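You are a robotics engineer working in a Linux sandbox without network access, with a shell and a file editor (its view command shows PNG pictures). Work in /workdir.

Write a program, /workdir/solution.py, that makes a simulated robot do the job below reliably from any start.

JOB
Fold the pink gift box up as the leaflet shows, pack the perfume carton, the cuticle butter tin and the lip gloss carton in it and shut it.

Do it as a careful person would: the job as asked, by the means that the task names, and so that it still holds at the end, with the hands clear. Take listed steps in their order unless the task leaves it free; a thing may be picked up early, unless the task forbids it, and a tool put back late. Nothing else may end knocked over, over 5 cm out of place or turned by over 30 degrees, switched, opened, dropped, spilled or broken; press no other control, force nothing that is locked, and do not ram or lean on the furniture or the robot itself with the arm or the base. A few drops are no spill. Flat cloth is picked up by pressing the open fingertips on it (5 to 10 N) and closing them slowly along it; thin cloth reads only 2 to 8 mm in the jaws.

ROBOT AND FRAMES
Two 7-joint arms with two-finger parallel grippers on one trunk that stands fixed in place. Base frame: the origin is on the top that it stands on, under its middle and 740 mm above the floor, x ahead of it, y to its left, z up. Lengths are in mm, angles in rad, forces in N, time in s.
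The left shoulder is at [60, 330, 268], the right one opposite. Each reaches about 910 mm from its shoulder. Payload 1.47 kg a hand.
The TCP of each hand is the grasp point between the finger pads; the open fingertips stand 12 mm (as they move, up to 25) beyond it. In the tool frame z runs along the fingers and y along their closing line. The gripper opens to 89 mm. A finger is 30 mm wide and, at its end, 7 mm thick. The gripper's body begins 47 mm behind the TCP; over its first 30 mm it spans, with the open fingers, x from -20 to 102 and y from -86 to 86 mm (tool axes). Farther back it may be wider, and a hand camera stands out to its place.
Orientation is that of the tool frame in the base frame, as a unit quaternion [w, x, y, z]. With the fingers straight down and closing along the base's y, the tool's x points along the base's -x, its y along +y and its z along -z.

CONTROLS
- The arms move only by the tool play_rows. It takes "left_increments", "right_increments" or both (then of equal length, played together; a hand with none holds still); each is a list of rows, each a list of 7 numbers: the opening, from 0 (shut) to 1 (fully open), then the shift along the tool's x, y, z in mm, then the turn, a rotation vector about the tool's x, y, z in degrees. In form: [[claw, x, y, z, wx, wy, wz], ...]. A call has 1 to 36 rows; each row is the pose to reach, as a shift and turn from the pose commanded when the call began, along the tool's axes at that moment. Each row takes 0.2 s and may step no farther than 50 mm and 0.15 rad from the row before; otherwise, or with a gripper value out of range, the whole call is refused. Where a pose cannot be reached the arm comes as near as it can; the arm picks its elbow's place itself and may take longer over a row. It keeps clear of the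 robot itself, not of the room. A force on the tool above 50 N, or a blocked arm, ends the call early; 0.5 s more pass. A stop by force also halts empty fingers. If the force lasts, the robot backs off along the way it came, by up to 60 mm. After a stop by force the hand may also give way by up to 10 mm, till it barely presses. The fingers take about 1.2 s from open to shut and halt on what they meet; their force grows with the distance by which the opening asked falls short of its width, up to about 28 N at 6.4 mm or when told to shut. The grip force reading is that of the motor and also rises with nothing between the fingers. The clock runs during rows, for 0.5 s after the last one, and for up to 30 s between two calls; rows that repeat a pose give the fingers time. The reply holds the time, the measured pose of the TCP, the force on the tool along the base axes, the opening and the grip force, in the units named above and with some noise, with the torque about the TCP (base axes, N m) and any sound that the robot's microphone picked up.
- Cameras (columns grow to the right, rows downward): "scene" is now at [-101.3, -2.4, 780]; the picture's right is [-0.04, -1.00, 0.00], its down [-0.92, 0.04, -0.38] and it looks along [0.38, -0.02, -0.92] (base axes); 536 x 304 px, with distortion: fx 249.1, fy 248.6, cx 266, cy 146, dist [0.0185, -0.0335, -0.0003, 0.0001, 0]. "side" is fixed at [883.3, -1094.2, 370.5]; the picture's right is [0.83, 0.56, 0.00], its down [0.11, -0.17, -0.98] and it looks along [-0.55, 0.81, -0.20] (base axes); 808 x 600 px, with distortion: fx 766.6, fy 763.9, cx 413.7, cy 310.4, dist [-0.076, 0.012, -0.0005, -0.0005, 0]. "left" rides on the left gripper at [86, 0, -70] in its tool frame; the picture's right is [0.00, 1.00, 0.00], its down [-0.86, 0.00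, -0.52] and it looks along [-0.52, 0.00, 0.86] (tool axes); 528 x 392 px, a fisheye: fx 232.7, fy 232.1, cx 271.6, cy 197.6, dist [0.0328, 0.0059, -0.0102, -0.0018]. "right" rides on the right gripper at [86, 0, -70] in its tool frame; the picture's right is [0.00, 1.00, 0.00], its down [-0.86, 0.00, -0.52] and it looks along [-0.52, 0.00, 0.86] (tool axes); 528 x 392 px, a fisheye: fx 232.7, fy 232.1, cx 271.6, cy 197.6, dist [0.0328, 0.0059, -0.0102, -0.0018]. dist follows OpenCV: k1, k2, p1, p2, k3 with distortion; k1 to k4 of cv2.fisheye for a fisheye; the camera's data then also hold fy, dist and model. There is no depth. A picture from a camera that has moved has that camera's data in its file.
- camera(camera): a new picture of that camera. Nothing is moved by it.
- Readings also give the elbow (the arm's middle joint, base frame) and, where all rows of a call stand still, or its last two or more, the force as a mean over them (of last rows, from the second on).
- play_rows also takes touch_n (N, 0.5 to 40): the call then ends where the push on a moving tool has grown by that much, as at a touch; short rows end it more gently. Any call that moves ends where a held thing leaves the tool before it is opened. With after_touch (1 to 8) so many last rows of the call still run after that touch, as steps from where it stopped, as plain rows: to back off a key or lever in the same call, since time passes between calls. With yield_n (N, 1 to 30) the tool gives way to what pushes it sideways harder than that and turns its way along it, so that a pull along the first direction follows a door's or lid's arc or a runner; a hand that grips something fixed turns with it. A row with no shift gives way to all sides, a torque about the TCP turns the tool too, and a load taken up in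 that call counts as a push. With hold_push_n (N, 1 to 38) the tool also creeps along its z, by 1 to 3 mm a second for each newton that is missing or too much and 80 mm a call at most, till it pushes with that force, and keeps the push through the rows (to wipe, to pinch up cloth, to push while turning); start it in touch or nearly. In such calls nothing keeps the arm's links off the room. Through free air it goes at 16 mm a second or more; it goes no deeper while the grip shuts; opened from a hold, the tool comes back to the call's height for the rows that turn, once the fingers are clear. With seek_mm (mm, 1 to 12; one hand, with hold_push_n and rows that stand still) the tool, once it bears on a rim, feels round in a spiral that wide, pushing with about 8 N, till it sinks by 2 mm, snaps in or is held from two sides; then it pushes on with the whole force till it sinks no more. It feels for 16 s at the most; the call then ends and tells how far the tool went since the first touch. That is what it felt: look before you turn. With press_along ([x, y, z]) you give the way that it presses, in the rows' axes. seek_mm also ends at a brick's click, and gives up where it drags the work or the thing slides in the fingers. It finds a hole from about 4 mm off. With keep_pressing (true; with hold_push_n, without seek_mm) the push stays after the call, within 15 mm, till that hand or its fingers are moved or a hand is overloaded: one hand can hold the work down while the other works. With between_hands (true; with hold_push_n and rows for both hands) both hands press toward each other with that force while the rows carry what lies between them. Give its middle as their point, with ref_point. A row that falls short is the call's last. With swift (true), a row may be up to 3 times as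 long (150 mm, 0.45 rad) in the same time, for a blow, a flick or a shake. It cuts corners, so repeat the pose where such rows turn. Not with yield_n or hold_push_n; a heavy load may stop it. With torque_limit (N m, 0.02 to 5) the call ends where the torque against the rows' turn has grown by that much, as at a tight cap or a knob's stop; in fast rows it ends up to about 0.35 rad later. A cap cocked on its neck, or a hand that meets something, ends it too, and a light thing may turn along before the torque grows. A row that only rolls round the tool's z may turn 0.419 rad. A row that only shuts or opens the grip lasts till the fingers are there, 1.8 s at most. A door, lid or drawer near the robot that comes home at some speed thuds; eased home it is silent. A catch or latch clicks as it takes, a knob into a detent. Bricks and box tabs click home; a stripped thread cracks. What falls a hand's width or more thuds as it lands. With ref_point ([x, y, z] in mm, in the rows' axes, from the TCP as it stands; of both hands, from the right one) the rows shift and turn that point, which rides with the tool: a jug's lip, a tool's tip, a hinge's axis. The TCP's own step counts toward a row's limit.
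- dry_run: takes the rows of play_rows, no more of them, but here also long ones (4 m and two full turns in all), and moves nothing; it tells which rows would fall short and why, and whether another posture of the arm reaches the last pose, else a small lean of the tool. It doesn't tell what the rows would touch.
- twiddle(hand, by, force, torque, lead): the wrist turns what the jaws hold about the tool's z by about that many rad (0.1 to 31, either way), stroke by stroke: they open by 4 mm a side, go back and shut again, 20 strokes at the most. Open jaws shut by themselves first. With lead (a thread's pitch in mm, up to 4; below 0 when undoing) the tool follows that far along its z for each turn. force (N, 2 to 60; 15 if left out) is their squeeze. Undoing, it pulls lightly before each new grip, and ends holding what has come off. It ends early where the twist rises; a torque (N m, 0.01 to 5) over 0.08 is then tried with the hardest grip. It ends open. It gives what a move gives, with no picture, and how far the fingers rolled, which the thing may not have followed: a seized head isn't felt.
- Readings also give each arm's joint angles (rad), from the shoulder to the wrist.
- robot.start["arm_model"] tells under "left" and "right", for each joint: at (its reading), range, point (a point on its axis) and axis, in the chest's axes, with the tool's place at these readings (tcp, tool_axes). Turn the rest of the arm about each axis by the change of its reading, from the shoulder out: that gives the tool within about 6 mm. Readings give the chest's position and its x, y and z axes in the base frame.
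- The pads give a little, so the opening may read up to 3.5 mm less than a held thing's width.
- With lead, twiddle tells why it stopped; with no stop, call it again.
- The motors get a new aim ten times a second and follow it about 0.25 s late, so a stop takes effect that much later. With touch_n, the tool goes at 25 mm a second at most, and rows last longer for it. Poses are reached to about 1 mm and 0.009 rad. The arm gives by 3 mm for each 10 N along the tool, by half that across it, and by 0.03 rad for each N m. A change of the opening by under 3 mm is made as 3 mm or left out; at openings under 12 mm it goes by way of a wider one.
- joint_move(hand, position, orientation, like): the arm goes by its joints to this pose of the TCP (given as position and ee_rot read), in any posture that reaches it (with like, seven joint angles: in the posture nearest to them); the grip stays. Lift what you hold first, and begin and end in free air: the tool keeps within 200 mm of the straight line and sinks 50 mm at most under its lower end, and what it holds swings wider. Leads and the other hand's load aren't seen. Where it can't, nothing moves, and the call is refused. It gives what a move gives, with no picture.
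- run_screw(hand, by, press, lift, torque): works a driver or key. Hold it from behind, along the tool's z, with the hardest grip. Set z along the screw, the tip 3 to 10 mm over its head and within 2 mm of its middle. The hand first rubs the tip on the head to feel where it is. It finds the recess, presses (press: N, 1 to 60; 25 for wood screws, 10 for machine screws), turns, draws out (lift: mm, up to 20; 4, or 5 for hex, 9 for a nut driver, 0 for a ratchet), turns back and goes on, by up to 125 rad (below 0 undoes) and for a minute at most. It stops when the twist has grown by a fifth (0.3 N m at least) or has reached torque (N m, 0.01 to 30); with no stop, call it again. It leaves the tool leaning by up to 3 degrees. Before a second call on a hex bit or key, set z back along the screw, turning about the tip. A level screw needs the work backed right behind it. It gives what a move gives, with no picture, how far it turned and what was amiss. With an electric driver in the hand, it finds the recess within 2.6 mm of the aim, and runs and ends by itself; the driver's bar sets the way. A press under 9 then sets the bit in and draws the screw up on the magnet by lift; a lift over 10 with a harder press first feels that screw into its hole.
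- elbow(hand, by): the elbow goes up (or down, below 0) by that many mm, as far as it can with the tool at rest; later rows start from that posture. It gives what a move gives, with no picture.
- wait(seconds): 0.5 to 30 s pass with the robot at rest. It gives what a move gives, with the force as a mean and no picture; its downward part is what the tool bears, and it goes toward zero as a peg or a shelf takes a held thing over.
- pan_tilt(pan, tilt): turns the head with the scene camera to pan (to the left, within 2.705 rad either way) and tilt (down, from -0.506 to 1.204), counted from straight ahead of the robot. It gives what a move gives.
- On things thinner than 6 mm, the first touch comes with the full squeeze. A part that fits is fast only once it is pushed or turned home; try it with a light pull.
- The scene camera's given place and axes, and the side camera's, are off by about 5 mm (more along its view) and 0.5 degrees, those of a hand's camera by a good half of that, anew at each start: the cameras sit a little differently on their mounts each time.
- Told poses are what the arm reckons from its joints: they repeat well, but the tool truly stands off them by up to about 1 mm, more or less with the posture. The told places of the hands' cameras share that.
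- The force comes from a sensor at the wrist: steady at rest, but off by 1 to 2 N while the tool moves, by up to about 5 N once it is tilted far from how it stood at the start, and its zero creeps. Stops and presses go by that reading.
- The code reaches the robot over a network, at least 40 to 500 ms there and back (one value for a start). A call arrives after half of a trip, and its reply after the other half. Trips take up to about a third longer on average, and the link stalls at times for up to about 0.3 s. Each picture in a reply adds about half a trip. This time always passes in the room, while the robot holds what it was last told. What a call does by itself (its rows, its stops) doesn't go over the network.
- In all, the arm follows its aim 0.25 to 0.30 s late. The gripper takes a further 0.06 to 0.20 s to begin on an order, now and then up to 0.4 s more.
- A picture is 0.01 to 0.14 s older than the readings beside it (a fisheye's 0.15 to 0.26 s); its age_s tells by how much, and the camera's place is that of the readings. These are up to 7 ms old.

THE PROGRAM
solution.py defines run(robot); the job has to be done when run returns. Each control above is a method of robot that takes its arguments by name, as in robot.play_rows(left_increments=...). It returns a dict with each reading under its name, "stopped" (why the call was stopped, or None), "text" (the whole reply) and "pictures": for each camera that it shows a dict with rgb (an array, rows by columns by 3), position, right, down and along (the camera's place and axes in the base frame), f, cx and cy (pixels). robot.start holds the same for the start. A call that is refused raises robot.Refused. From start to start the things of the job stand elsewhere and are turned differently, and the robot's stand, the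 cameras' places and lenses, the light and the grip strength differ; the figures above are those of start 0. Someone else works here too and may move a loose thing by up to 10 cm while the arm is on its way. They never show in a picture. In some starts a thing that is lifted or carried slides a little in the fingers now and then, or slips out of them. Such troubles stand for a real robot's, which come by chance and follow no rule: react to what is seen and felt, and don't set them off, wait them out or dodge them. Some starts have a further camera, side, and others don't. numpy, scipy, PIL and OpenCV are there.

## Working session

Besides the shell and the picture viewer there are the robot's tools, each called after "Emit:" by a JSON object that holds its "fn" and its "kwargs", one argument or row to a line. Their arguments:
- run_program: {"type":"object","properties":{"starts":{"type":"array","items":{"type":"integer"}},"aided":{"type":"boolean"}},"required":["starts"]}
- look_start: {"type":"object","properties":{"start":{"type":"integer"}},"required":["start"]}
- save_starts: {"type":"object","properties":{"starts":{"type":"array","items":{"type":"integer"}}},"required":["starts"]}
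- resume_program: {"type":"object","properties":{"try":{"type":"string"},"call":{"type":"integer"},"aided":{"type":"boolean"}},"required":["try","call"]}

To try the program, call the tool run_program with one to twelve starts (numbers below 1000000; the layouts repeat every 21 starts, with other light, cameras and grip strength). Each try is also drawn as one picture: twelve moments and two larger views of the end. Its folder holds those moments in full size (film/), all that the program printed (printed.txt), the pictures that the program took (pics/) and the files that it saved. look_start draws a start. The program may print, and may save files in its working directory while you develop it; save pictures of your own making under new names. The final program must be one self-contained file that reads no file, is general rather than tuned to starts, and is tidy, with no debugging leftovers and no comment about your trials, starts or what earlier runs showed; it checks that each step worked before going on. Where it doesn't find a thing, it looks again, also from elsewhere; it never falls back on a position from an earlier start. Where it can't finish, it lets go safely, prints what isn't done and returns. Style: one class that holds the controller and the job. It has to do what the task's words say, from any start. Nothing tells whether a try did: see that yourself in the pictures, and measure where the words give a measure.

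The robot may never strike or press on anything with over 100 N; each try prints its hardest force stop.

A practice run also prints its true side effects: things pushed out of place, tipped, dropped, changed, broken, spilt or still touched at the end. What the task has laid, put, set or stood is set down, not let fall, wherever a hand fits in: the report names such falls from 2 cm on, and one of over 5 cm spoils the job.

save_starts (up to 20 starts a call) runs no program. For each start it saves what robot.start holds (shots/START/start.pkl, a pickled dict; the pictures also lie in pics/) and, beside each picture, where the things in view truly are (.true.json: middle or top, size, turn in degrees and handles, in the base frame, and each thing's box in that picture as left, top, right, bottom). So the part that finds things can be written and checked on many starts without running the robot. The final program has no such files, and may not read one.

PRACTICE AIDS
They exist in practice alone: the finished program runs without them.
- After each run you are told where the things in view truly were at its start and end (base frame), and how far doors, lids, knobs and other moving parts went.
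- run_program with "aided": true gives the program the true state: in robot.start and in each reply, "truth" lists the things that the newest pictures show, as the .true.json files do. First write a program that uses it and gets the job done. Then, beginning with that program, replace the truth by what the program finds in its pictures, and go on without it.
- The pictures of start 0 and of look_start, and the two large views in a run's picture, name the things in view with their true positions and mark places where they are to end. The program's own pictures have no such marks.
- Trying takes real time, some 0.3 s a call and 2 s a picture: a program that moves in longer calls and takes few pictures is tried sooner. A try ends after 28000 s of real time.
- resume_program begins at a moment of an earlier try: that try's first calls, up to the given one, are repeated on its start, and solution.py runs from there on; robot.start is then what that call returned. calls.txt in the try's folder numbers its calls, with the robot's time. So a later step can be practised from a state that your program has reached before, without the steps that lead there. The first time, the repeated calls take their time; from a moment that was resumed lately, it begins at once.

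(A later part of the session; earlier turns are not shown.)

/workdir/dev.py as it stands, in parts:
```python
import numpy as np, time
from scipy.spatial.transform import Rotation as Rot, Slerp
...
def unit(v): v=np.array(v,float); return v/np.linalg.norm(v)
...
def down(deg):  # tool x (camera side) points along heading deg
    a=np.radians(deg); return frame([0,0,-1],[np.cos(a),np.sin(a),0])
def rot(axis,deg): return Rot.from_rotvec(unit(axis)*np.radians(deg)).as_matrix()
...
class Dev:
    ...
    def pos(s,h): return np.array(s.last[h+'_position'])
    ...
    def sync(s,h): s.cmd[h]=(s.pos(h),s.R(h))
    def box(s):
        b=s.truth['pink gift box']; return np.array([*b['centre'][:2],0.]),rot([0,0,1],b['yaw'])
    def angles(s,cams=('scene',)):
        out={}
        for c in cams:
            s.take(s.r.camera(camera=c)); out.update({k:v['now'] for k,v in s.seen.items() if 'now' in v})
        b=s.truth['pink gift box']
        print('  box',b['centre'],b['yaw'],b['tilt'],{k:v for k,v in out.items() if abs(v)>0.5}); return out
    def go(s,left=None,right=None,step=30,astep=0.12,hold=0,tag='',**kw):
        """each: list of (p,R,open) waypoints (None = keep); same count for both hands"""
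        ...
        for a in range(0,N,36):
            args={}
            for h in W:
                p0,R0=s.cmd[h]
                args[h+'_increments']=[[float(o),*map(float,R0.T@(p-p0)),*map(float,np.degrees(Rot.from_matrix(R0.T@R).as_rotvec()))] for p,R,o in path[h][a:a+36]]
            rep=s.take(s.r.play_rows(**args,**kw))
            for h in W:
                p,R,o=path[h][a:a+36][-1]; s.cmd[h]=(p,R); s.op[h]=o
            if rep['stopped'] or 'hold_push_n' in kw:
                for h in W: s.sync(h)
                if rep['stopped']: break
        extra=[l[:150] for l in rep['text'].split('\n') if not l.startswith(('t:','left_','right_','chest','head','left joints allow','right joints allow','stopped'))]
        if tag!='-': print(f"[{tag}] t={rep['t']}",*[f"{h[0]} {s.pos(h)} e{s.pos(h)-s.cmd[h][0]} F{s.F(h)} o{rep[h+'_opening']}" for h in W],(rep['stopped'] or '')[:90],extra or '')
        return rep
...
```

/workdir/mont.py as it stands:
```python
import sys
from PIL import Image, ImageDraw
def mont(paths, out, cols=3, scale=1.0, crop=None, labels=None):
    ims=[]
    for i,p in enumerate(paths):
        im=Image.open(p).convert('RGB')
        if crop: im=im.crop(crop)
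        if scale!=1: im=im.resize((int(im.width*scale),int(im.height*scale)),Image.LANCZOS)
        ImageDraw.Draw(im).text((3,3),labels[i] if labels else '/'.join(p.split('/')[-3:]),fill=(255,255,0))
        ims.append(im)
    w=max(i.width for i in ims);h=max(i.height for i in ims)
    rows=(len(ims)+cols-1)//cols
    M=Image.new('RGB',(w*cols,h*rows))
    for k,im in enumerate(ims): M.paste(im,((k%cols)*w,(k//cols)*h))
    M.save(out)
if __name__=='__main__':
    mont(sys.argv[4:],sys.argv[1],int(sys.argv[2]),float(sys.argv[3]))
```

Emit:
{"fn": "run_program", "kwargs": {
  "starts": [0],
  "aided": true
}}

```text
start 0: the program ran to its end; ended at 22 s after 9 calls; force stops 0; side effects: none; picture: runs/006_start0/film.png
truly, at the start (base frame, mm): pink gift box middle [195.0, -210.0, 2.0], turned 90.0 degrees; perfume carton middle [242.0, 240.0, 13.0], turned -6.0 degrees; pink gift box inside top [191.0, -210.0, 3.0], turned 90.0 degrees; cuticle butter tin middle [234.0, 160.0, 13.0], turned -6.0 degrees; lip gloss carton middle [249.0, 309.0, 13.0], turned -6.0 degrees; pink gift box right front ear middle [279.0, -96.0, 2.0], turned to -0.0 degrees (shut 90.0, open 0.0); pink gift box front wall middle [281.0, -210.0, 2.0], turned to 0.0 degrees (shut 90.0, open 0.0); pink gift box right outer wall middle [195.0, -85.0, 2.0], turned to -0.0 degrees (shut 90.0, open 0.0); present tray middle [241.0, 230.0, 5.0], turned -6.0 degrees; pink gift box right wall top middle [194.0, -51.0, 2.0], turned to 0.0 degrees (shut 90.0, open 0.0); pink gift box right inner wall middle [194.0, -16.0, 2.0], turned to 0.0 degrees (shut 90.0, open 0.0); pink gift box left front ear middle [280.0, -324.0, 2.0], turned to -0.0 degrees (shut 90.0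, open 0.0); pink gift box right back ear middle [111.0, -97.0, 2.0], turned to 0.0 degrees (shut 90.0, open 0.0); pink gift box back wall middle [110.0, -211.0, 2.0], turned to -0.0 degrees (shut 90.0, open 0.0); pink gift box left outer wall middle [196.0, -335.0, 2.0], turned to -0.0 degrees (shut 90.0, open 0.0); pink gift box left wall top middle [197.0, -370.0, 2.0], turned to 0.0 degrees (shut 90.0, open 0.0)
truly, at the end (base frame, mm): pink gift box middle [195.0, -210.0, 2.0], turned 90.0 degrees; perfume carton middle [242.0, 240.0, 13.0], turned -6.0 degrees; pink gift box inside top [191.0, -210.0, 3.0], turned 90.0 degrees; cuticle butter tin middle [234.0, 160.0, 13.0], turned -6.0 degrees; lip gloss carton middle [249.0, 309.0, 13.0], turned -6.0 degrees; present tray middle [241.0, 230.0, 5.0], turned -6.0 degrees; pink gift box right inner wall middle [194.0, -16.0, 2.0], turned to 0.0 degrees (shut 90.0, open 0.0)
truly, parts that move: pink gift box right front ear turns from 90 (shut) to 0 (open) degrees: -0 at the start, -0 to -0 on the way, -0 at the end; pink gift box front wall turns from 90 (shut) to 0 (open) degrees: 0 at the start, 0 to 0 on the way, 0 at the end; pink gift box right outer wall turns from 90 (shut) to 0 (open) degrees: -0 at the start, -0 to -0 on the way, -0 at the end; pink gift box right wall top turns from 90 (shut) to 0 (open) degrees: 0 at the start, 0 to 0 on the way, 0 at the end; pink gift box right inner wall turns from 90 (shut) to 0 (open) degrees: 0 at the start, 0 to 0 on the way, 0 at the end; pink gift box left front ear turns from 90 (shut) to 0 (open) degrees: -0 at the start, -0 to -0 on the way, -0 at the end; pink gift box right back ear turns from 90 (shut) to 0 (open) degrees: 0 at the start, 0 to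 0 on the way, 0 at the end; pink gift box back wall turns from 90 (shut) to 0 (open) degrees: -0 at the start, -0 to -0 on the way, -0 at the end
[] t=7.2 r [ 592.5 -662.4  279.8] e[-0.4  0.4 -0.2] F[ 0.  -0.2  0. ] o88.7  
[] t=10.1 r [ 592.7 -662.2  279.5] e[-0.2  0.6 -0.5] F[ 0.1 -0.4 -0.2] o0.0  
[592.7, -662.2, 279.5] [0.0, 0.957, 0.292, 0.002]
[] t=15.1 r [ 593.1 -662.9  280. ] e[ 0.2 -0.1  0. ] F[0.3 0.  0. ] o88.7  
[593.1, -662.9, 280.0] [-0.001, 0.882, -0.471, 0.002]
[] t=18.3 r [ 593.1 -662.9  280. ] e[ 0.2 -0.1  0. ] F[0.  0.1 0.3] o44.8  
[593.1, -662.9, 280.0] [-0.001, 0.882, -0.471, 0.002]
[] t=21.2 r [ 593.1 -662.9  280. ] e[ 0.2 -0.1  0. ] F[ 0.2 -0.2  0.1] o0.0  
[593.1, -662.9, 280.0] [-0.001, 0.882, -0.471, 0.002]
```

```bash
cd /workdir; cat > cam.py <<'E'
import numpy as np, json, cv2
def load(png):
    c=json.load(open(png[:-4]+'.json')); c={k:(np.array(v) if isinstance(v,list) else v) for k,v in c.items()}
    c['rgb']=cv2.imread(png)[:,:,::-1].copy(); return c
def project(c,P):
    P=np.asarray(P,float); D=P-c['position']; X=D@c['right'];Y=D@c['down'];Z=D@c['along']; k=c['dist']
    if c['model']=='fisheye':
        r=np.hypot(X,Y)+1e-9; t=np.arctan2(r,Z); t2=t*t; s=t*(1+t2*(k[0]+t2*(k[1]+t2*(k[2]+t2*k[3]))))/r; x=X*s;y=Y*s
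    else:
        x=X/Z;y=Y/Z;r2=x*x+y*y; g=1+r2*(k[0]+r2*(k[1]+r2*k[4])); x,y=x*g+2*k[2]*x*y+k[3]*(r2+2*x*x),y*g+k[2]*(r2+2*y*y)+2*k[3]*x*y
    return np.stack([c['cx']+c['f']*x,c['cy']+c['fy']*y],-1)
def rect(c,o,a,b,ar,br,s=1.0):
    A,B=np.meshgrid(np.arange(ar[0],ar[1],1/s),np.arange(br[0],br[1],1/s))
    uv=project(c,np.array(o)+A[...,None]*np.array(a)+B[...,None]*np.array(b)).astype(np.float32)
    return cv2.remap(c['rgb'],uv[...,0],uv[...,1],cv2.INTER_CUBIC)
E
python3 - <<'E'
from cam import *; from dev import *; import glob,ast
from PIL import Image
R=sorted(glob.glob('runs/*'))[-1]
L=[l for l in open(R+'/printed.txt') if not l.startswith('[]')]
ims=[]
for l,f in zip(L,sorted(glob.glob(R+'/pics/*side.png'))[1:]):
    p,q=ast.literal_eval(l.replace('] [','],[')); Rm=q2R(q); c=load(f)
    a=Rm[:,0] if not ims else Rm[:,1]
    im=rect(c,p,a,Rm[:,2],(-110,110),(-200,40),2); im=(255*(im/255.)**0.55).astype(np.uint8)
    for k in range(-200,41,20): 
        cv2.line(im,(0,(k+200)*2),(440,(k+200)*2),(0,255,0) if k==0 else (120,160,255),1); cv2.putText(im,str(k),(0,(k+200)*2),0,.4,(255,0,0))
    for k in range(-100,101,20): cv2.line(im,((k+110)*2,0),((k+110)*2,480),(0,255,0) if k==0 else (120,160,255),1)
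    ims.append(im)
Image.fromarray(np.hstack(ims)).save('v/a.png')
E
```

```text
(no output)
```

View /workdir/v/a.png

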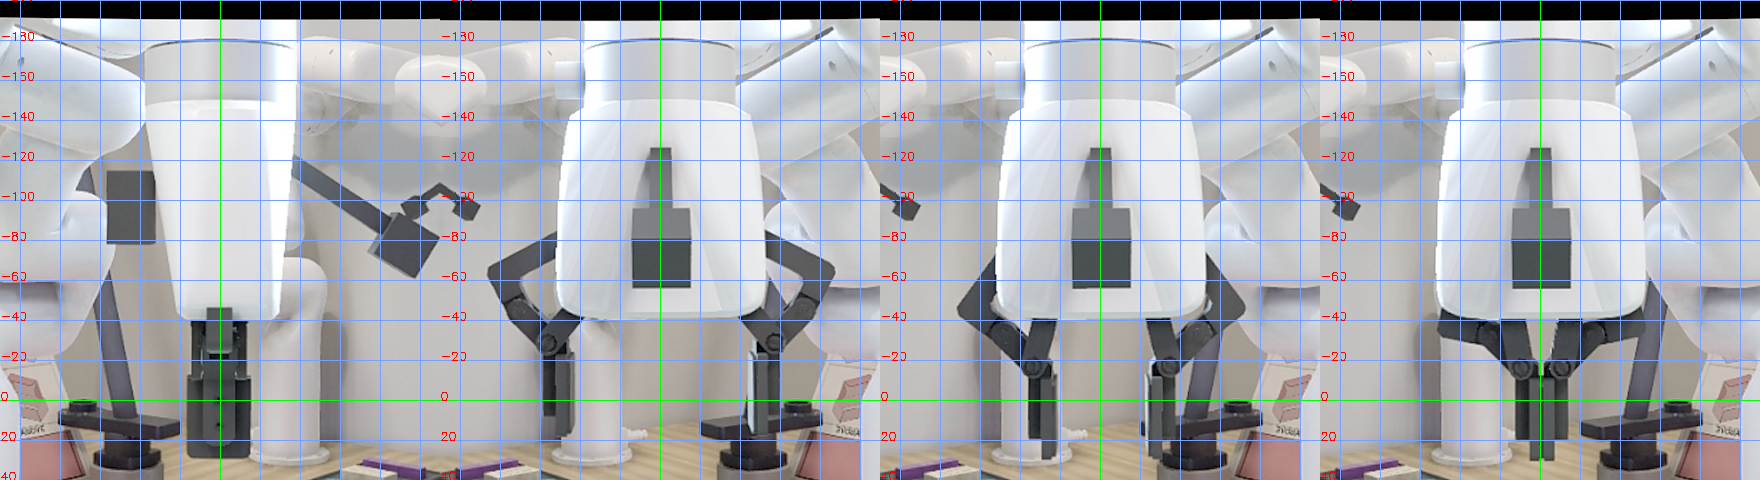

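```bash
cd /workdir
cat >> dev.py <<'E'
TIP=24.5
def lean(R,toward,deg):
    """lean the hand (its rear end) toward a horizontal direction"""
    t=unit([toward[0],toward[1],0]); return rot(np.cross([0,0,1],t),deg)@R
def tip(p,R,o=0,off=(0,0,0)): return (np.array(p,float)-R@(np.array([0,0,TIP])+off),R,o)
def hdg(v): return np.degrees(np.arctan2(v[1],v[0]))
E
cat > solution.py <<'E'
import sys,os; sys.path.insert(0,'/workdir')
from dev import *
def run(robot):
    d=Dev(robot); c,B=d.box(); W=lambda u,v,z: c+B@np.array([u,v,z],float); U,V=B[:,0],B[:,1]
    RL=lean(down(hdg(V)),U,20); RR=down(hdg(-V))
    d.go(right=[([400,-250,300],down(90),0),tip(W(-40,-145,100),RR)])
    d.go(left=[([400,100,300],down(-140),0),tip(W(60,10,100),RL),tip(W(60,10,15),RL)])
    d.go(left=tip(W(60,10,-5),RL),touch_n=4,step=2)
    d.go(left=(None,),hold=8,hold_push_n=15,keep_pressing=True)
    d.go(right=tip(W(-40,-136,10),RR))
    d.go(right=tip(W(-40,-136,-5),RR),touch_n=3,step=1)
    d.go(right=(None,),hold=2)
    z0=d.pos('right')[2]-TIP; print('table',z0)
    d.go(right=tip(W(-40,-136,z0+1),RR),hold=1)
    d.go(right=tip(W(-40,-125,z0+1),RR),touch_n=3,step=1)
    d.go(right=(None,),hold=2)
    p=d.cmd['right'][0]
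    for k in range(3):
        p=d.cmd['right'][0]
        d.go(right=(p+[0,0,6],),step=1,hold_push_n=5,press_along=[-1,0,0]); d.angles(['side'])
E
```

```text
(no output)
```

Emit:
{"fn": "run_program", "kwargs": {
  "starts": [0],
  "aided": true
}}

```text
start 0: the program ran to its end; ended at 37 s after 16 calls; force stops 0; side effects: gift is still touched; picture: runs/007_start0/film.png
truly, at the start (base frame, mm): pink gift box middle [195.0, -210.0, 2.0], turned 90.0 degrees; perfume carton middle [242.0, 240.0, 13.0], turned -6.0 degrees; pink gift box inside top [191.0, -210.0, 3.0], turned 90.0 degrees; cuticle butter tin middle [234.0, 160.0, 13.0], turned -6.0 degrees; lip gloss carton middle [249.0, 309.0, 13.0], turned -6.0 degrees; pink gift box right front ear middle [279.0, -96.0, 2.0], turned to -0.0 degrees (shut 90.0, open 0.0); pink gift box front wall middle [281.0, -210.0, 2.0], turned to 0.0 degrees (shut 90.0, open 0.0); pink gift box right outer wall middle [195.0, -85.0, 2.0], turned to -0.0 degrees (shut 90.0, open 0.0); present tray middle [241.0, 230.0, 5.0], turned -6.0 degrees; pink gift box right wall top middle [194.0, -51.0, 2.0], turned to 0.0 degrees (shut 90.0, open 0.0); pink gift box right inner wall middle [194.0, -16.0, 2.0], turned to 0.0 degrees (shut 90.0, open 0.0); pink gift box left front ear middle [280.0, -324.0, 2.0], turned to -0.0 degrees (shut 90.0, open 0.0); pink gift box right back ear middle [111.0, -97.0, 2.0], turned to 0.0 degrees (shut 90.0, open 0.0); pink gift box back wall middle [110.0, -211.0, 2.0], turned to -0.0 degrees (shut 90.0, open 0.0); pink gift box left outer wall middle [196.0, -335.0, 2.0], turned to -0.0 degrees (shut 90.0, open 0.0); pink gift box left wall top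 middle [197.0, -370.0, 2.0], turned to 0.0 degrees (shut 90.0, open 0.0)
truly, at the end (base frame, mm): pink gift box middle [195.0, -215.0, 2.0], turned 90.0 degrees; perfume carton middle [242.0, 240.0, 13.0], turned -6.0 degrees; pink gift box inside top [191.0, -215.0, 3.0], turned 90.0 degrees; cuticle butter tin middle [234.0, 160.0, 13.0], turned -6.0 degrees; lip gloss carton middle [249.0, 309.0, 13.0], turned -6.0 degrees; pink gift box front wall middle [280.0, -215.0, 2.0], turned to 0.6 degrees (shut 90.0, open 0.0); pink gift box right outer wall middle [196.0, -90.0, 2.0], turned to 0.0 degrees (shut 90.0, open 0.0); pink gift box right back ear middle [111.0, -100.0, 2.0], turned to 0.0 degrees (shut 90.0, open 0.0); pink gift box left front ear middle [278.0, -329.0, 2.0], turned to -0.0 degrees (shut 90.0, open 0.0); pink gift box right wall top middle [196.0, -55.0, 2.0], turned to -0.0 degrees (shut 90.0, open 0.0); pink gift box back wall middle [109.0, -214.0, 2.0], turned to 0.0 degrees (shut 90.0, open 0.0); pink gift box right front ear middle [280.0, -101.0, 2.0], turned to 0.0 degrees (shut 90.0, open 0.0); pink gift box right inner wall middle [196.0, -20.0, 2.0], turned to -0.0 degrees (shut 90.0, open 0.0); pink gift box left outer wall middle [194.0, -340.0, 2.0], turned to 0.0 degrees (shut 90.0, open 0.0); pink gift box right lid wing middle [26.0, -108.0, 2.0], turned to 0.0 degrees (shut 90.0, open 0.0); pink gift box left wall top middle [194.0, -374.0, 2.0], turned to -0.0 degrees (shut 90.0, open 0.0)
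truly, parts that move: pink gift box right front ear turns from 90 (shut) to 0 (open) degrees: -0 at the start, -0 to -0 on the way, 0 at the end; pink gift box front wall turns from 90 (shut) to 0 (open) degrees: 0 at the start, 0 to 4.4 on the way, 0.6 at the end; pink gift box right outer wall turns from 90 (shut) to 0 (open) degrees: -0 at the start, -0 to -0 on the way, 0 at the end; pink gift box right wall top turns from 90 (shut) to 0 (open) degrees: 0 at the start, 0 to 0 on the way, -0 at the end; pink gift box right inner wall turns from 90 (shut) to 0 (open) degrees: 0 at the start, 0 to 0 on the way, -0 at the end; pink gift box left front ear turns from 90 (shut) to 0 (open) degrees: -0 at the start, -0 to -0 on the way, -0 at the end; pink gift box right back ear turns from 90 (shut) to 0 (open) degrees: 0 at the start, 0 to 0 on the way, 0 at the end; pink gift box back wall turns from 90 (shut) to 0 (open) degrees: -0 at the start, -0 to -0 on the way, 0 at the end
[] t=6.4 r [ 339.9 -249.8  124.6] e[-0.1  0.2  0.1] F[ 0.3  0.  -0.3] o0.0  
[] t=11.7 l [ 185.2 -142.1   37.7] e[ 0.2 -0.5 -0.3] F[ 0.7 -0.2 -0.8] o0.0  
[] t=14.2 l [ 185.  -142.2   27.4] e[0. 0. 0.] F[ 0.2  0.  -0.2] o0.0 stopped in row 8 (left hand): the force on the tool changed by as much as was asked; the c 
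[] t=17.0 l [ 185.7 -145.    26.3] e[0. 0. 0.] F[-1.   4.9 13.5] o0.0  
[] t=18.7 r [ 330.1 -249.9   34.1] e[-0.9  0.1 -0.4] F[ 0.3  0.6 -0.1] o0.0  
[] t=22.0 r [ 331.  -249.8   24.4] e[0. 0. 0.] F[0.5 0.1 0.7] o0.0 stopped in row 12 (right hand): the force on the tool changed by as much as was asked; the 
[] t=23.6 r [ 330.9 -249.8   24.4] e[-0.1  0.   0. ] F[0.4 0.2 1. ] o0.0  
table -0.10000000000000142
[] t=24.9 r [ 331.1 -249.7   25.5] e[0.1 0.3 0.1] F[0.1 0.2 0.1] o0.0  
[] t=27.0 r [ 328.3 -250.4   26.3] e[0. 0. 0.] F[ 0.8  0.4 -0.1] o0.0 stopped in row 6 (right hand): the force on the tool changed by as much as was asked; the  
[] t=28.5 r [ 328.3 -250.7   25.1] e[ 0.  -0.3 -1.2] F[0.7 0.3 0.1] o0.0  
[] t=30.7 r [ 326.6 -250.3   31.6] e[0. 0. 0.] F[ 4.3 -1.3 -1.4] o0.0  
  box [195.0, -214.0, 2.0] 90.0 0 {'front wall': 4.4}
[] t=33.5 r [ 317.7 -250.1   37.7] e[0. 0. 0.] F[ 0.4  0.3 -0.2] o0.0  
  box [195.0, -214.0, 2.0] 90.0 0 {'front wall': 0.6}
[] t=36.3 r [ 306.  -250.9   43.6] e[0. 0. 0.] F[ 0.  -0.1 -0.3] o0.0  
  box [195.0, -215.0, 2.0] 90.0 0 {'front wall': 0.6}
```

```bash
cd /workdir; cat > solution.py <<'E'
import sys,os; sys.path.insert(0,'/workdir')
from dev import *
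def run(robot):
    d=Dev(robot); c,B=d.box(); W=lambda u,v,z: c+B@np.array([u,v,z],float); U,V=B[:,0],B[:,1]
    RL=lean(down(hdg(V)),U,20); RR=down(hdg(-V))
    d.go(right=[([400,-250,300],down(90),0),tip(W(-40,-145,100),RR)],tag='-')
    d.go(left=[([400,100,300],down(-140),0),tip(W(60,20,100),RL),tip(W(60,20,15),RL)],tag='-')
    d.go(left=tip(W(60,20,-5),RL),touch_n=4,step=2,tag='-')
    d.go(left=(None,),hold=8,hold_push_n=28,keep_pressing=True,press_along=list(RL.T@[0,0,-1]))
    d.go(right=tip(W(-40,-138,10),RR),tag='-')
    d.go(right=tip(W(-40,-138,-5),RR),touch_n=3,step=1,tag='-')
    z0=d.pos('right')[2]-TIP; print('table',z0)
    d.go(right=tip(W(-40,-125,z0+.2),RR),touch_n=4,step=1)
    d.go(right=(None,),hold=5,hold_push_n=12,press_along=[-1,0,0])
    p=d.cmd['right'][0]
    for k in range(4):
        p=d.cmd['right'][0]
        d.go(right=(p+[0,0,5],),step=1,hold=2,hold_push_n=12,press_along=[-1,0,0]); d.angles(['side'])
E
```

```text
(no output)
```

Emit:
{"fn": "run_program", "kwargs": {
  "starts": [0],
  "aided": true
}}

```text
start 0: the program ran to its end; ended at 39 s after 16 calls; force stops 0; side effects: gift is still touched; picture: runs/008_start0/film.png
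truly, at the start (base frame, mm): pink gift box middle [195.0, -210.0, 2.0], turned 90.0 degrees; perfume carton middle [242.0, 240.0, 13.0], turned -6.0 degrees; pink gift box inside top [191.0, -210.0, 3.0], turned 90.0 degrees; cuticle butter tin middle [234.0, 160.0, 13.0], turned -6.0 degrees; lip gloss carton middle [249.0, 309.0, 13.0], turned -6.0 degrees; pink gift box right front ear middle [279.0, -96.0, 2.0], turned to -0.0 degrees (shut 90.0, open 0.0); pink gift box front wall middle [281.0, -210.0, 2.0], turned to 0.0 degrees (shut 90.0, open 0.0); pink gift box right outer wall middle [195.0, -85.0, 2.0], turned to -0.0 degrees (shut 90.0, open 0.0); present tray middle [241.0, 230.0, 5.0], turned -6.0 degrees; pink gift box right wall top middle [194.0, -51.0, 2.0], turned to 0.0 degrees (shut 90.0, open 0.0); pink gift box right inner wall middle [194.0, -16.0, 2.0], turned to 0.0 degrees (shut 90.0, open 0.0); pink gift box left front ear middle [280.0, -324.0, 2.0], turned to -0.0 degrees (shut 90.0, open 0.0); pink gift box right back ear middle [111.0, -97.0, 2.0], turned to 0.0 degrees (shut 90.0, open 0.0); pink gift box back wall middle [110.0, -211.0, 2.0], turned to -0.0 degrees (shut 90.0, open 0.0); pink gift box left outer wall middle [196.0, -335.0, 2.0], turned to -0.0 degrees (shut 90.0, open 0.0); pink gift box left wall top middle [197.0, -370.0, 2.0], turned to 0.0 degrees (shut 90.0, open 0.0)
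truly, at the end (base frame, mm): pink gift box middle [192.0, -215.0, 2.0], turned 89.0 degrees; perfume carton middle [242.0, 240.0, 13.0], turned -6.0 degrees; pink gift box inside top [188.0, -215.0, 3.0], turned 89.0 degrees; cuticle butter tin middle [234.0, 160.0, 13.0], turned -6.0 degrees; lip gloss carton middle [249.0, 309.0, 13.0], turned -6.0 degrees; pink gift box front wall middle [278.0, -217.0, 2.0], turned to 0.0 degrees (shut 90.0, open 0.0); pink gift box right outer wall middle [196.0, -90.0, 2.0], turned to 0.0 degrees (shut 90.0, open 0.0); pink gift box right back ear middle [111.0, -99.0, 2.0], turned to 0.0 degrees (shut 90.0, open 0.0); pink gift box left front ear middle [274.0, -331.0, 2.0], turned to -0.0 degrees (shut 90.0, open 0.0); pink gift box right wall top middle [197.0, -55.0, 2.0], turned to -0.0 degrees (shut 90.0, open 0.0); pink gift box back wall middle [107.0, -213.0, 2.0], turned to 0.0 degrees (shut 90.0, open 0.0); pink gift box right front ear middle [279.0, -103.0, 2.0], turned to 0.0 degrees (shut 90.0, open 0.0); pink gift box right inner wall middle [197.0, -21.0, 2.0], turned to -0.0 degrees (shut 90.0, open 0.0); pink gift box left outer wall middle [189.0, -340.0, 2.0], turned to 0.1 degrees (shut 90.0, open 0.0); pink gift box right lid wing middle [26.0, -105.0, 2.0], turned to 0.0 degrees (shut 90.0, open 0.0); pink gift box left wall top middle [188.0, -375.0, 2.0], turned to -0.0 degrees (shut 90.0, open 0.0)
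truly, parts that move: pink gift box right front ear turns from 90 (shut) to 0 (open) degrees: -0 at the start, -0 to -0 on the way, 0 at the end; pink gift box front wall turns from 90 (shut) to 0 (open) degrees: 0 at the start, 0 to 9.5 on the way, 0 at the end; pink gift box right outer wall turns from 90 (shut) to 0 (open) degrees: -0 at the start, -0 to -0 on the way, 0 at the end; pink gift box right wall top turns from 90 (shut) to 0 (open) degrees: 0 at the start, 0 to 0 on the way, -0 at the end; pink gift box right inner wall turns from 90 (shut) to 0 (open) degrees: 0 at the start, 0 to 0 on the way, -0 at the end; pink gift box left front ear turns from 90 (shut) to 0 (open) degrees: -0 at the start, -0 to -0 on the way, -0 at the end; pink gift box right back ear turns from 90 (shut) to 0 (open) degrees: 0 at the start, 0 to 0 on the way, 0 at the end; pink gift box back wall turns from 90 (shut) to 0 (open) degrees: -0 at the start, -0 to -0 on the way, 0 at the end
[] t=17.0 l [ 176.2 -143.8   25.7] e[0. 0. 0.] F[-2.3 10.8 27.4] o0.0  
table -0.10000000000000142
[] t=24.8 r [ 328.3 -250.2   25. ] e[0. 0. 0.] F[0.6 0.2 0.1] o0.0 stopped in row 9 (right hand): the force on the tool changed by as much as was asked; the  
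[] t=26.9 r [ 326.4 -251.1   27.1] e[0. 0. 0.] F[11.  -4.9 -0.4] o0.0  
[] t=29.2 r [ 324.9 -251.1   32.1] e[0. 0. 0.] F[11.7 -5.8 -0.6] o0.0  
  box [194.0, -214.0, 2.0] 89.0 0 {'front wall': 6.3}
[] t=32.3 r [ 323.  -250.7   36.7] e[0. 0. 0.] F[10.6 -5.  -0.9] o0.0  
  box [193.0, -214.0, 2.0] 89.0 0 {'front wall': 9.5}
[] t=35.2 r [ 314.2 -250.4   39.6] e[0. 0. 0.] F[ 0.2  0.1 -0.2] o0.0  
  box [192.0, -215.0, 2.0] 89.0 0 {}
[] t=38.2 r [ 280.  -250.6   44.1] e[0. 0. 0.] F[ 0.4 -0.1 -0.4] o0.0  
  box [192.0, -215.0, 2.0] 89.0 0 {}
```

```bash
cd /workdir
cat >> dev.py <<'E'
def tipz(o): return np.sqrt(55**2-(o/2-8.9)**2)-29.7
def pad(p,R,o,side):
    """pose that puts the tip edge of the inner pad of finger `side` (+1: tool +y) at p; o in mm"""
    return (np.array(p,float)-R@np.array([0,side*o/2,tipz(o)]),R,o/88.7)
def padpos(d,h,o,side,cmd=False):
    p,R=d.cmd[h] if cmd else (d.pos(h),d.R(h)); return p+R@np.array([0,side*o/2,tipz(o)])
E
cat > solution.py <<'E'
import sys,os; sys.path.insert(0,'/workdir')
from dev import *
def run(robot):
    d=Dev(robot); c,B=d.box(); W=lambda u,v,z: c+B@np.array([u,v,z],float); U,V=B[:,0],B[:,1]
    RL=lean(down(hdg(V)),U,12); RR=down(hdg(-U)); o=50; side=np.sign(RR[:,1]@-V)
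    P=lambda r,z,l: pad(W(-50,-54-r,z),lean(RR,-V,l),o,side)
    d.go(right=[([400,-250,300],down(90),o/88.7),([380,-250,200],down(-30),o/88.7),P(72,60,6),P(72,10,6)])
    d.go(left=[([400,100,300],down(-140),0),tip(W(75,25,100),RL),tip(W(75,25,15),RL)],tag='-')
    d.go(left=tip(W(75,25,-5),RL),touch_n=4,step=2,tag='-')
    d.go(left=(None,),hold=8,hold_push_n=22,keep_pressing=True,press_along=list(RL.T@[0,0,-1]))
    d.go(right=P(72,-5,6),touch_n=3,step=1,tag='-')
    z0=padpos(d,'right',o,side)[2]; print('table',z0)
    d.go(right=P(55,z0+.2,6),touch_n=4,step=1)
    r0=-(padpos(d,'right',o,side)-c)@V-54; print('edge',r0)
    e=r0-63
    d.go(right=[P(62+e,z0+.2,6),P(61.5+e,z0+3,10),P(61.5+e,z0+6,16),P(60+e,z0+7,30),P(55+e,z0+7,38)],step=2,astep=.1,hold=2); d.angles(['side'])
    def arc(t,r=45): return P(e+r*np.cos(np.radians(t)),1.5+r*np.sin(np.radians(t)),np.clip(90-t,0,38))
    d.go(right=arc(12),step=4,hold=2); d.angles(['side'])
    t0=12
    for t in (30,12,60,40,20,90,70,50,120,100,80,60,150,120,100,80):
        d.go(right=[arc(x) for x in np.linspace(t0,t,int(abs(t-t0)/6)+2)[1:]],hold=2,tag=t); d.angles(['side']); t0=t
    robot.wait(seconds=20); d.angles(['side'])
E
```

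```text
(no output)
```

Emit:
{"fn": "run_program", "kwargs": {
  "starts": [0],
  "aided": true
}}

```text
start 0: the program ran to its end; ended at 109 s after 45 calls; force stops 0; side effects: gift is still touched; picture: runs/009_start0/film.png
truly, at the start (base frame, mm): pink gift box middle [195.0, -210.0, 2.0], turned 90.0 degrees; perfume carton middle [242.0, 240.0, 13.0], turned -6.0 degrees; pink gift box inside top [191.0, -210.0, 3.0], turned 90.0 degrees; cuticle butter tin middle [234.0, 160.0, 13.0], turned -6.0 degrees; lip gloss carton middle [249.0, 309.0, 13.0], turned -6.0 degrees; pink gift box right front ear middle [279.0, -96.0, 2.0], turned to -0.0 degrees (shut 90.0, open 0.0); pink gift box front wall middle [281.0, -210.0, 2.0], turned to 0.0 degrees (shut 90.0, open 0.0); pink gift box right outer wall middle [195.0, -85.0, 2.0], turned to -0.0 degrees (shut 90.0, open 0.0); present tray middle [241.0, 230.0, 5.0], turned -6.0 degrees; pink gift box right wall top middle [194.0, -51.0, 2.0], turned to 0.0 degrees (shut 90.0, open 0.0); pink gift box right inner wall middle [194.0, -16.0, 2.0], turned to 0.0 degrees (shut 90.0, open 0.0); pink gift box left front ear middle [280.0, -324.0, 2.0], turned to -0.0 degrees (shut 90.0, open 0.0); pink gift box right back ear middle [111.0, -97.0, 2.0], turned to 0.0 degrees (shut 90.0, open 0.0); pink gift box back wall middle [110.0, -211.0, 2.0], turned to -0.0 degrees (shut 90.0, open 0.0); pink gift box left outer wall middle [196.0, -335.0, 2.0], turned to -0.0 degrees (shut 90.0, open 0.0); pink gift box left wall top middle [197.0, -370.0, 2.0], turned to 0.0 degrees (shut 90.0, open 0.0)
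truly, at the end (base frame, mm): pink gift box middle [196.0, -215.0, 2.0], turned 90.0 degrees; perfume carton middle [242.0, 240.0, 13.0], turned -6.0 degrees; pink gift box inside top [192.0, -215.0, 3.0], turned 90.0 degrees; cuticle butter tin middle [234.0, 160.0, 13.0], turned -6.0 degrees; lip gloss carton middle [249.0, 309.0, 13.0], turned -6.0 degrees; pink gift box right outer wall middle [195.0, -90.0, 2.0], turned to 0.1 degrees (shut 90.0, open 0.0); pink gift box right back ear middle [111.0, -101.0, 2.0], turned to 0.1 degrees (shut 90.0, open 0.0); pink gift box right wall top middle [195.0, -55.0, 2.0], turned to -0.0 degrees (shut 90.0, open 0.0); pink gift box front wall middle [281.0, -214.0, 2.0], turned to -0.0 degrees (shut 90.0, open 0.0); pink gift box back wall middle [110.0, -215.0, 2.0], turned to 0.0 degrees (shut 90.0, open 0.0); pink gift box left front ear middle [281.0, -328.0, 2.0], turned to -0.0 degrees (shut 90.0, open 0.0); pink gift box right front ear middle [280.0, -100.0, 2.0], turned to 0.0 degrees (shut 90.0, open 0.0); pink gift box right inner wall middle [195.0, -21.0, 2.0], turned to -0.0 degrees (shut 90.0, open 0.0); pink gift box left outer wall middle [197.0, -340.0, 2.0], turned to 0.0 degrees (shut 90.0, open 0.0); pink gift box right lid wing middle [26.0, -110.0, 2.0], turned to 0.0 degrees (shut 90.0, open 0.0); pink gift box left wall top middle [197.0, -375.0, 2.0], turned to -0.0 degrees (shut 90.0, open 0.0)
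truly, parts that move: pink gift box right front ear turns from 90 (shut) to 0 (open) degrees: -0 at the start, -0 to -0 on the way, 0 at the end; pink gift box front wall turns from 90 (shut) to 0 (open) degrees: 0 at the start, 0 to 0 on the way, -0 at the end; pink gift box right outer wall turns from 90 (shut) to 0 (open) degrees: -0 at the start, -0 to 0.1 on the way, 0.1 at the end; pink gift box right wall top turns from 90 (shut) to 0 (open) degrees: 0 at the start, 0 to 0 on the way, -0 at the end; pink gift box right inner wall turns from 90 (shut) to 0 (open) degrees: 0 at the start, 0 to 0 on the way, -0 at the end; pink gift box left front ear turns from 90 (shut) to 0 (open) degrees: -0 at the start, -0 to -0 on the way, -0 at the end; pink gift box right back ear turns from 90 (shut) to 0 (open) degrees: 0 at the start, 0 to 0.1 on the way, 0.1 at the end; pink gift box back wall turns from 90 (shut) to 0 (open) degrees: -0 at the start, -0 to -0 on the way, 0 at the end
uch as was asked; the 
edge 61.277561996571606
[] t=32.8 r [ 297.6 -260.4   39.6] e[ 0.9 -0.4 -1.6] F[ 1.2 -0.2  2.3] o50.0  
  box [196.0, -213.0, 2.0] 90.0 0 {}
[] t=35.3 r [ 285.7 -260.8   42.3] e[ 0.  -0.8 -2. ] F[ 0.1 -0.1 -0.2] o50.0  
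  box [196.0, -213.0, 2.0] 90.0 0 {}
[30] t=38.2 r [ 280.7 -260.5   55.3] e[ 0.1 -0.5 -2.1] F[ 0.5  0.4 -0.5] o50.0  
  box [196.0, -213.0, 2.0] 90.0 0 {}
[12] t=40.9 r [ 285.9 -260.9   42.4] e[ 0.2 -0.9 -1.9] F[ 0.1 -0.1  0. ] o50.0  
  box [196.0, -213.0, 2.0] 90.0 0 {}
[60] t=44.7 r [ 260.3 -260.8   70.7] e[ 0.7 -0.8 -2.1] F[ 0.4  0.1 -0.6] o50.0  
  box [196.0, -213.0, 2.0] 90.0 0 {}
[40] t=47.5 r [ 276.4 -260.6   61.9] e[ 0.3 -0.6 -2. ] F[ 0.2 -0.1 -0.1] o50.0  
  box [196.0, -214.0, 2.0] 90.0 0 {}
[20] t=50.3 r [ 284.4 -260.5   48. ] e[ 0.4 -0.5 -2.3] F[0.3 0.  0. ] o50.0  
  box [196.0, -214.0, 2.0] 90.0 0 {}
[90] t=55.9 r [ 223.3 -259.6   67.7] e[ 1.   0.4 -1.7] F[ 0.3  0.4 -0.2] o50.0  
  box [196.0, -214.0, 2.0] 90.0 0 {}
[70] t=58.6 r [ 247.5 -260.2   72.2] e[ 0.5 -0.2 -1.6] F[-0.4 -0.1 -0.1] o50.0  
  box [196.0, -214.0, 2.0] 90.0 0 {}
[50] t=61.4 r [ 271.1 -260.4   67.3] e[ 0.5 -0.4 -2.1] F[ 0.1 -0.4 -0.3] o50.0  
  box [196.0, -214.0, 2.0] 90.0 0 {}
[120] t=65.4 r [ 205.8 -259.5   64.7] e[6.  0.5 1.3] F[ 0.5  0.2 -0.1] o50.0  ['right hand out of reach, approached as far as the arm can: row 12 (row 12: joint 2, 4 at its end (1 is at the shoulder); short by 6.0 mm and 0.0 rad)']
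  box [196.0, -214.0, 2.0] 90.0 0 {}
[100] t=68.2 r [ 220.1 -259.6   69.5] e[5.6 0.4 0.8] F[-0.1  0.   0. ] o50.0  
  box [196.0, -214.0, 2.0] 90.0 0 {}
[80] t=70.9 r [ 239.9 -259.7   73.5] e[5.5 0.3 0.8] F[ 0.2  0.4 -0.2] o50.0  
  box [196.0, -214.0, 2.0] 90.0 0 {}
[60] t=73.7 r [ 265.3 -259.7   73.4] e[5.7 0.3 0.6] F[ 0.  -0.4 -0.3] o50.0  
  box [196.0, -214.0, 2.0] 90.0 0 {}
[150] t=77.7 r [ 203.8 -258.2   63.9] e[20.5  1.8 17. ] F[ 0.4 -0.2 -0.3] o50.0  ['right hand out of reach, approached as far as the arm can: row 12 (row 12: joint 2, 4 at its end (1 is at the shoulder); short by 5.0 mm and 0.0 rad)']
  box [196.0, -214.0, 2.0] 90.0 0 {}
[120] t=80.8 r [ 221.4 -258.6   80. ] e[21.6  1.4 16.6] F[ 0.  -0.1 -0.4] o50.0  
  box [196.0, -214.0, 2.0] 90.0 0 {}
[100] t=83.6 r [ 235.8 -258.9   84.9] e[21.3  1.1 16.2] F[-0.2  0.6 -0.1] o50.0  
  box [196.0, -214.0, 2.0] 90.0 0 {}
[80] t=86.4 r [ 255.8 -259.4   88.4] e[21.4  0.6 15.7] F[ 0.3  0.  -0.5] o50.0  
  box [196.0, -214.0, 2.0] 90.0 0 {}
  box [196.0, -215.0, 2.0] 90.0 0 {}
```

```bash
cd /workdir; head -8 runs/009_start0/printed.txt | cut -c1-250; python3 - <<'E'
from mont import mont
import glob
S=sorted(glob.glob('runs/009_start0/pics/0*_side.png'))[1:3]
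mont(S,'v/a.png',2,2.5,(260,250,540,460))
E
```

```text
[] t=10.4 r [ 298.4 -259.4   35.5] e[-0.1  0.6  0.1] F[0.1 0.2 0.1] o50.0  
[] t=21.1 l [ 170.6 -131.6   26.7] e[0. 0. 0.] F[-0.7  8.9 21.7] o0.0  
table 0.7213174041765953
[] t=28.6 r [ 287.7 -259.5   28.2] e[0. 0. 0.] F[0.3 0.4 2.7] o50.0 stopped in row 15 (right hand): the force on the tool changed by as much as was asked; the 
edge 61.277561996571606
[] t=32.8 r [ 297.6 -260.4   39.6] e[ 0.9 -0.4 -1.6] F[ 1.2 -0.2  2.3] o50.0  
  box [196.0, -213.0, 2.0] 90.0 0 {}
[] t=35.3 r [ 285.7 -260.8   42.3] e[ 0.  -0.8 -2. ] F[ 0.1 -0.1 -0.2] o50.0  
```

View /workdir/v/a.png

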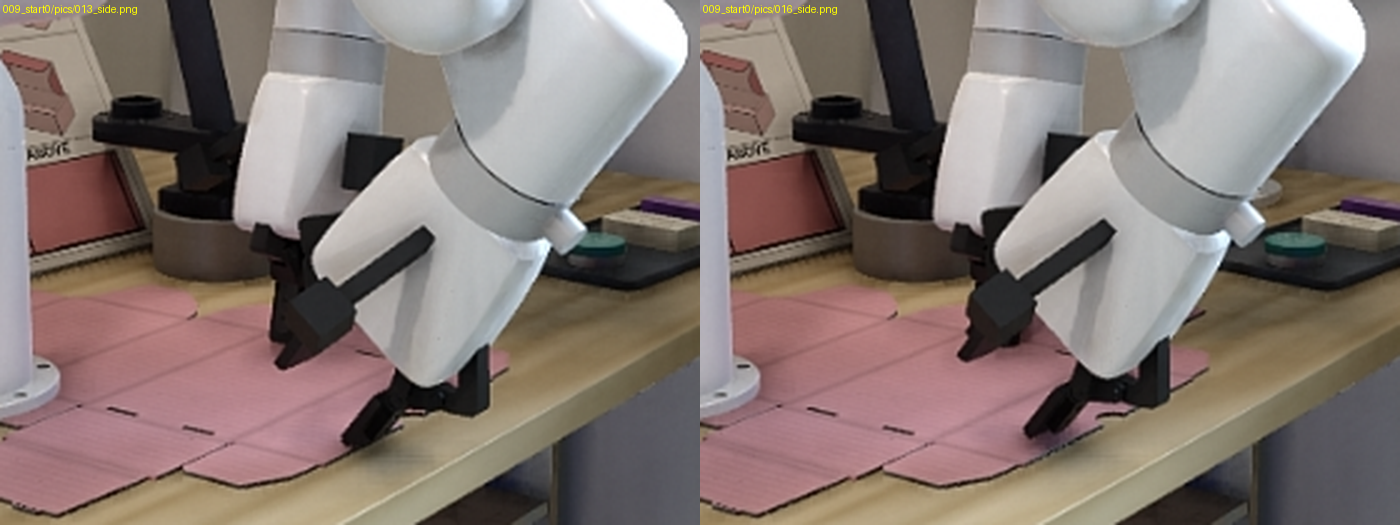

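```bash
cd /workdir
python3 - <<'E'
s=open('dev.py').read()
s=s.replace("""            if rep['stopped'] or 'hold_push_n' in kw:
                for h in W: s.sync(h)
                if rep['stopped']: break
""","""            m=re.match(r'stopped in row (\\d+)',rep['stopped'] or '')
            if m and 'hold_push_n' not in kw:
                k=int(m.group(1))-1
                for h in W:
                    p1,R1,_=path[h][a+k]; p0,R0=path[h][a+k-1][:2] if k else was[h]
                    dp=p1-p0
                    if np.linalg.norm(dp)>.2:
                        f=(s.pos(h)-p0)@dp/(dp@dp); s.cmd[h]=(p0+f*dp,R0@Rot.from_rotvec(np.clip(f,0,1)*Rot.from_matrix(R0.T@R1).as_rotvec()).as_matrix())
                    else: s.cmd[h]=(p1,R1)
            elif rep['stopped'] or 'hold_push_n' in kw:
                for h in W: s.cmd[h]=(s.pos(h),s.cmd[h][1] if not rep['stopped'] else s.R(h))
            if rep['stopped']: break
""").replace("            args={}\n","            args={}; was=dict(s.cmd)\n").replace("import numpy as np, time","import numpy as np, time, re").replace("(rep['stopped'] or '')[:90]","(rep['stopped'] or '').replace('the force on the tool changed by as much as was asked','touch')[:60]")
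open('dev.py','w').write(s)
E
cat > solution.py <<'E'
import sys,os; sys.path.insert(0,'/workdir')
from dev import *
def run(robot):
    d=Dev(robot); c,B=d.box(); W=lambda u,v,z: c+B@np.array([u,v,z],float); U,V=B[:,0],B[:,1]
    RL=down(hdg(V))
    d.go(right=[([400,-300,300],down(90),0),([450,-300,250],down(0),0)],tag='-')
    d.go(left=[([400,100,300],down(-140),0),tip(W(0,100,100),RL),tip(W(0,100,15),RL)],tag='-')
    d.go(left=tip(W(0,100,-5),RL),touch_n=4,step=2,tag='-')
    p=d.cmd['left'][0]+[0,0,-2]
    d.go(left=(p,),tag='-')
    for k in range(6):
        c,B=d.box(); e=np.array([262,-170,0])-c
        if np.linalg.norm(e)<5: break
        p=p+e; d.go(left=(p,),step=10); d.angles(['side'])
    d.go(left=(p+[0,0,30],),tag='-'); d.sync('left'); d.angles(['side']); c,B=d.box(); U,V=B[:,0],B[:,1]
    RL=down(hdg(U+V))
    d.go(left=[tip(W(75,25,30),RL),tip(W(75,25,10),RL)],tag='-')
    d.go(left=tip(W(75,25,-5),RL),touch_n=4,step=2,tag='-')
    d.go(left=(d.cmd['left'][0]+[0,0,-4],),hold=2)
    RR=down(hdg(-V))
    def P(r,z,l): return tip(W(-60,-54-r,z),lean(RR,-V,l),0,(-15,0,0))
    def arc(t,r=45): return P(r*np.cos(np.radians(t)),1.5+r*np.sin(np.radians(t)),np.clip(110-t,0,50))
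    d.go(right=[P(90,50,50),P(90,-6,50),P(50,-6,50)],step=10)
    d.go(right=P(50,8,50),step=3); d.angles(['side'])
    t0=10
    for t in (20,30,15,60,40,20,90,70,50,120,100,80,60,150,120,100,80,60):
        d.go(right=[arc(x) for x in np.linspace(t0,t,int(abs(t-t0)/6)+2)[1:]],hold=3,tag=t); print(d.last['right_moment'],end='');d.angles(['side']); t0=t
    robot.wait(seconds=20); d.angles(['side'])
E
```

```text
(no output)
```

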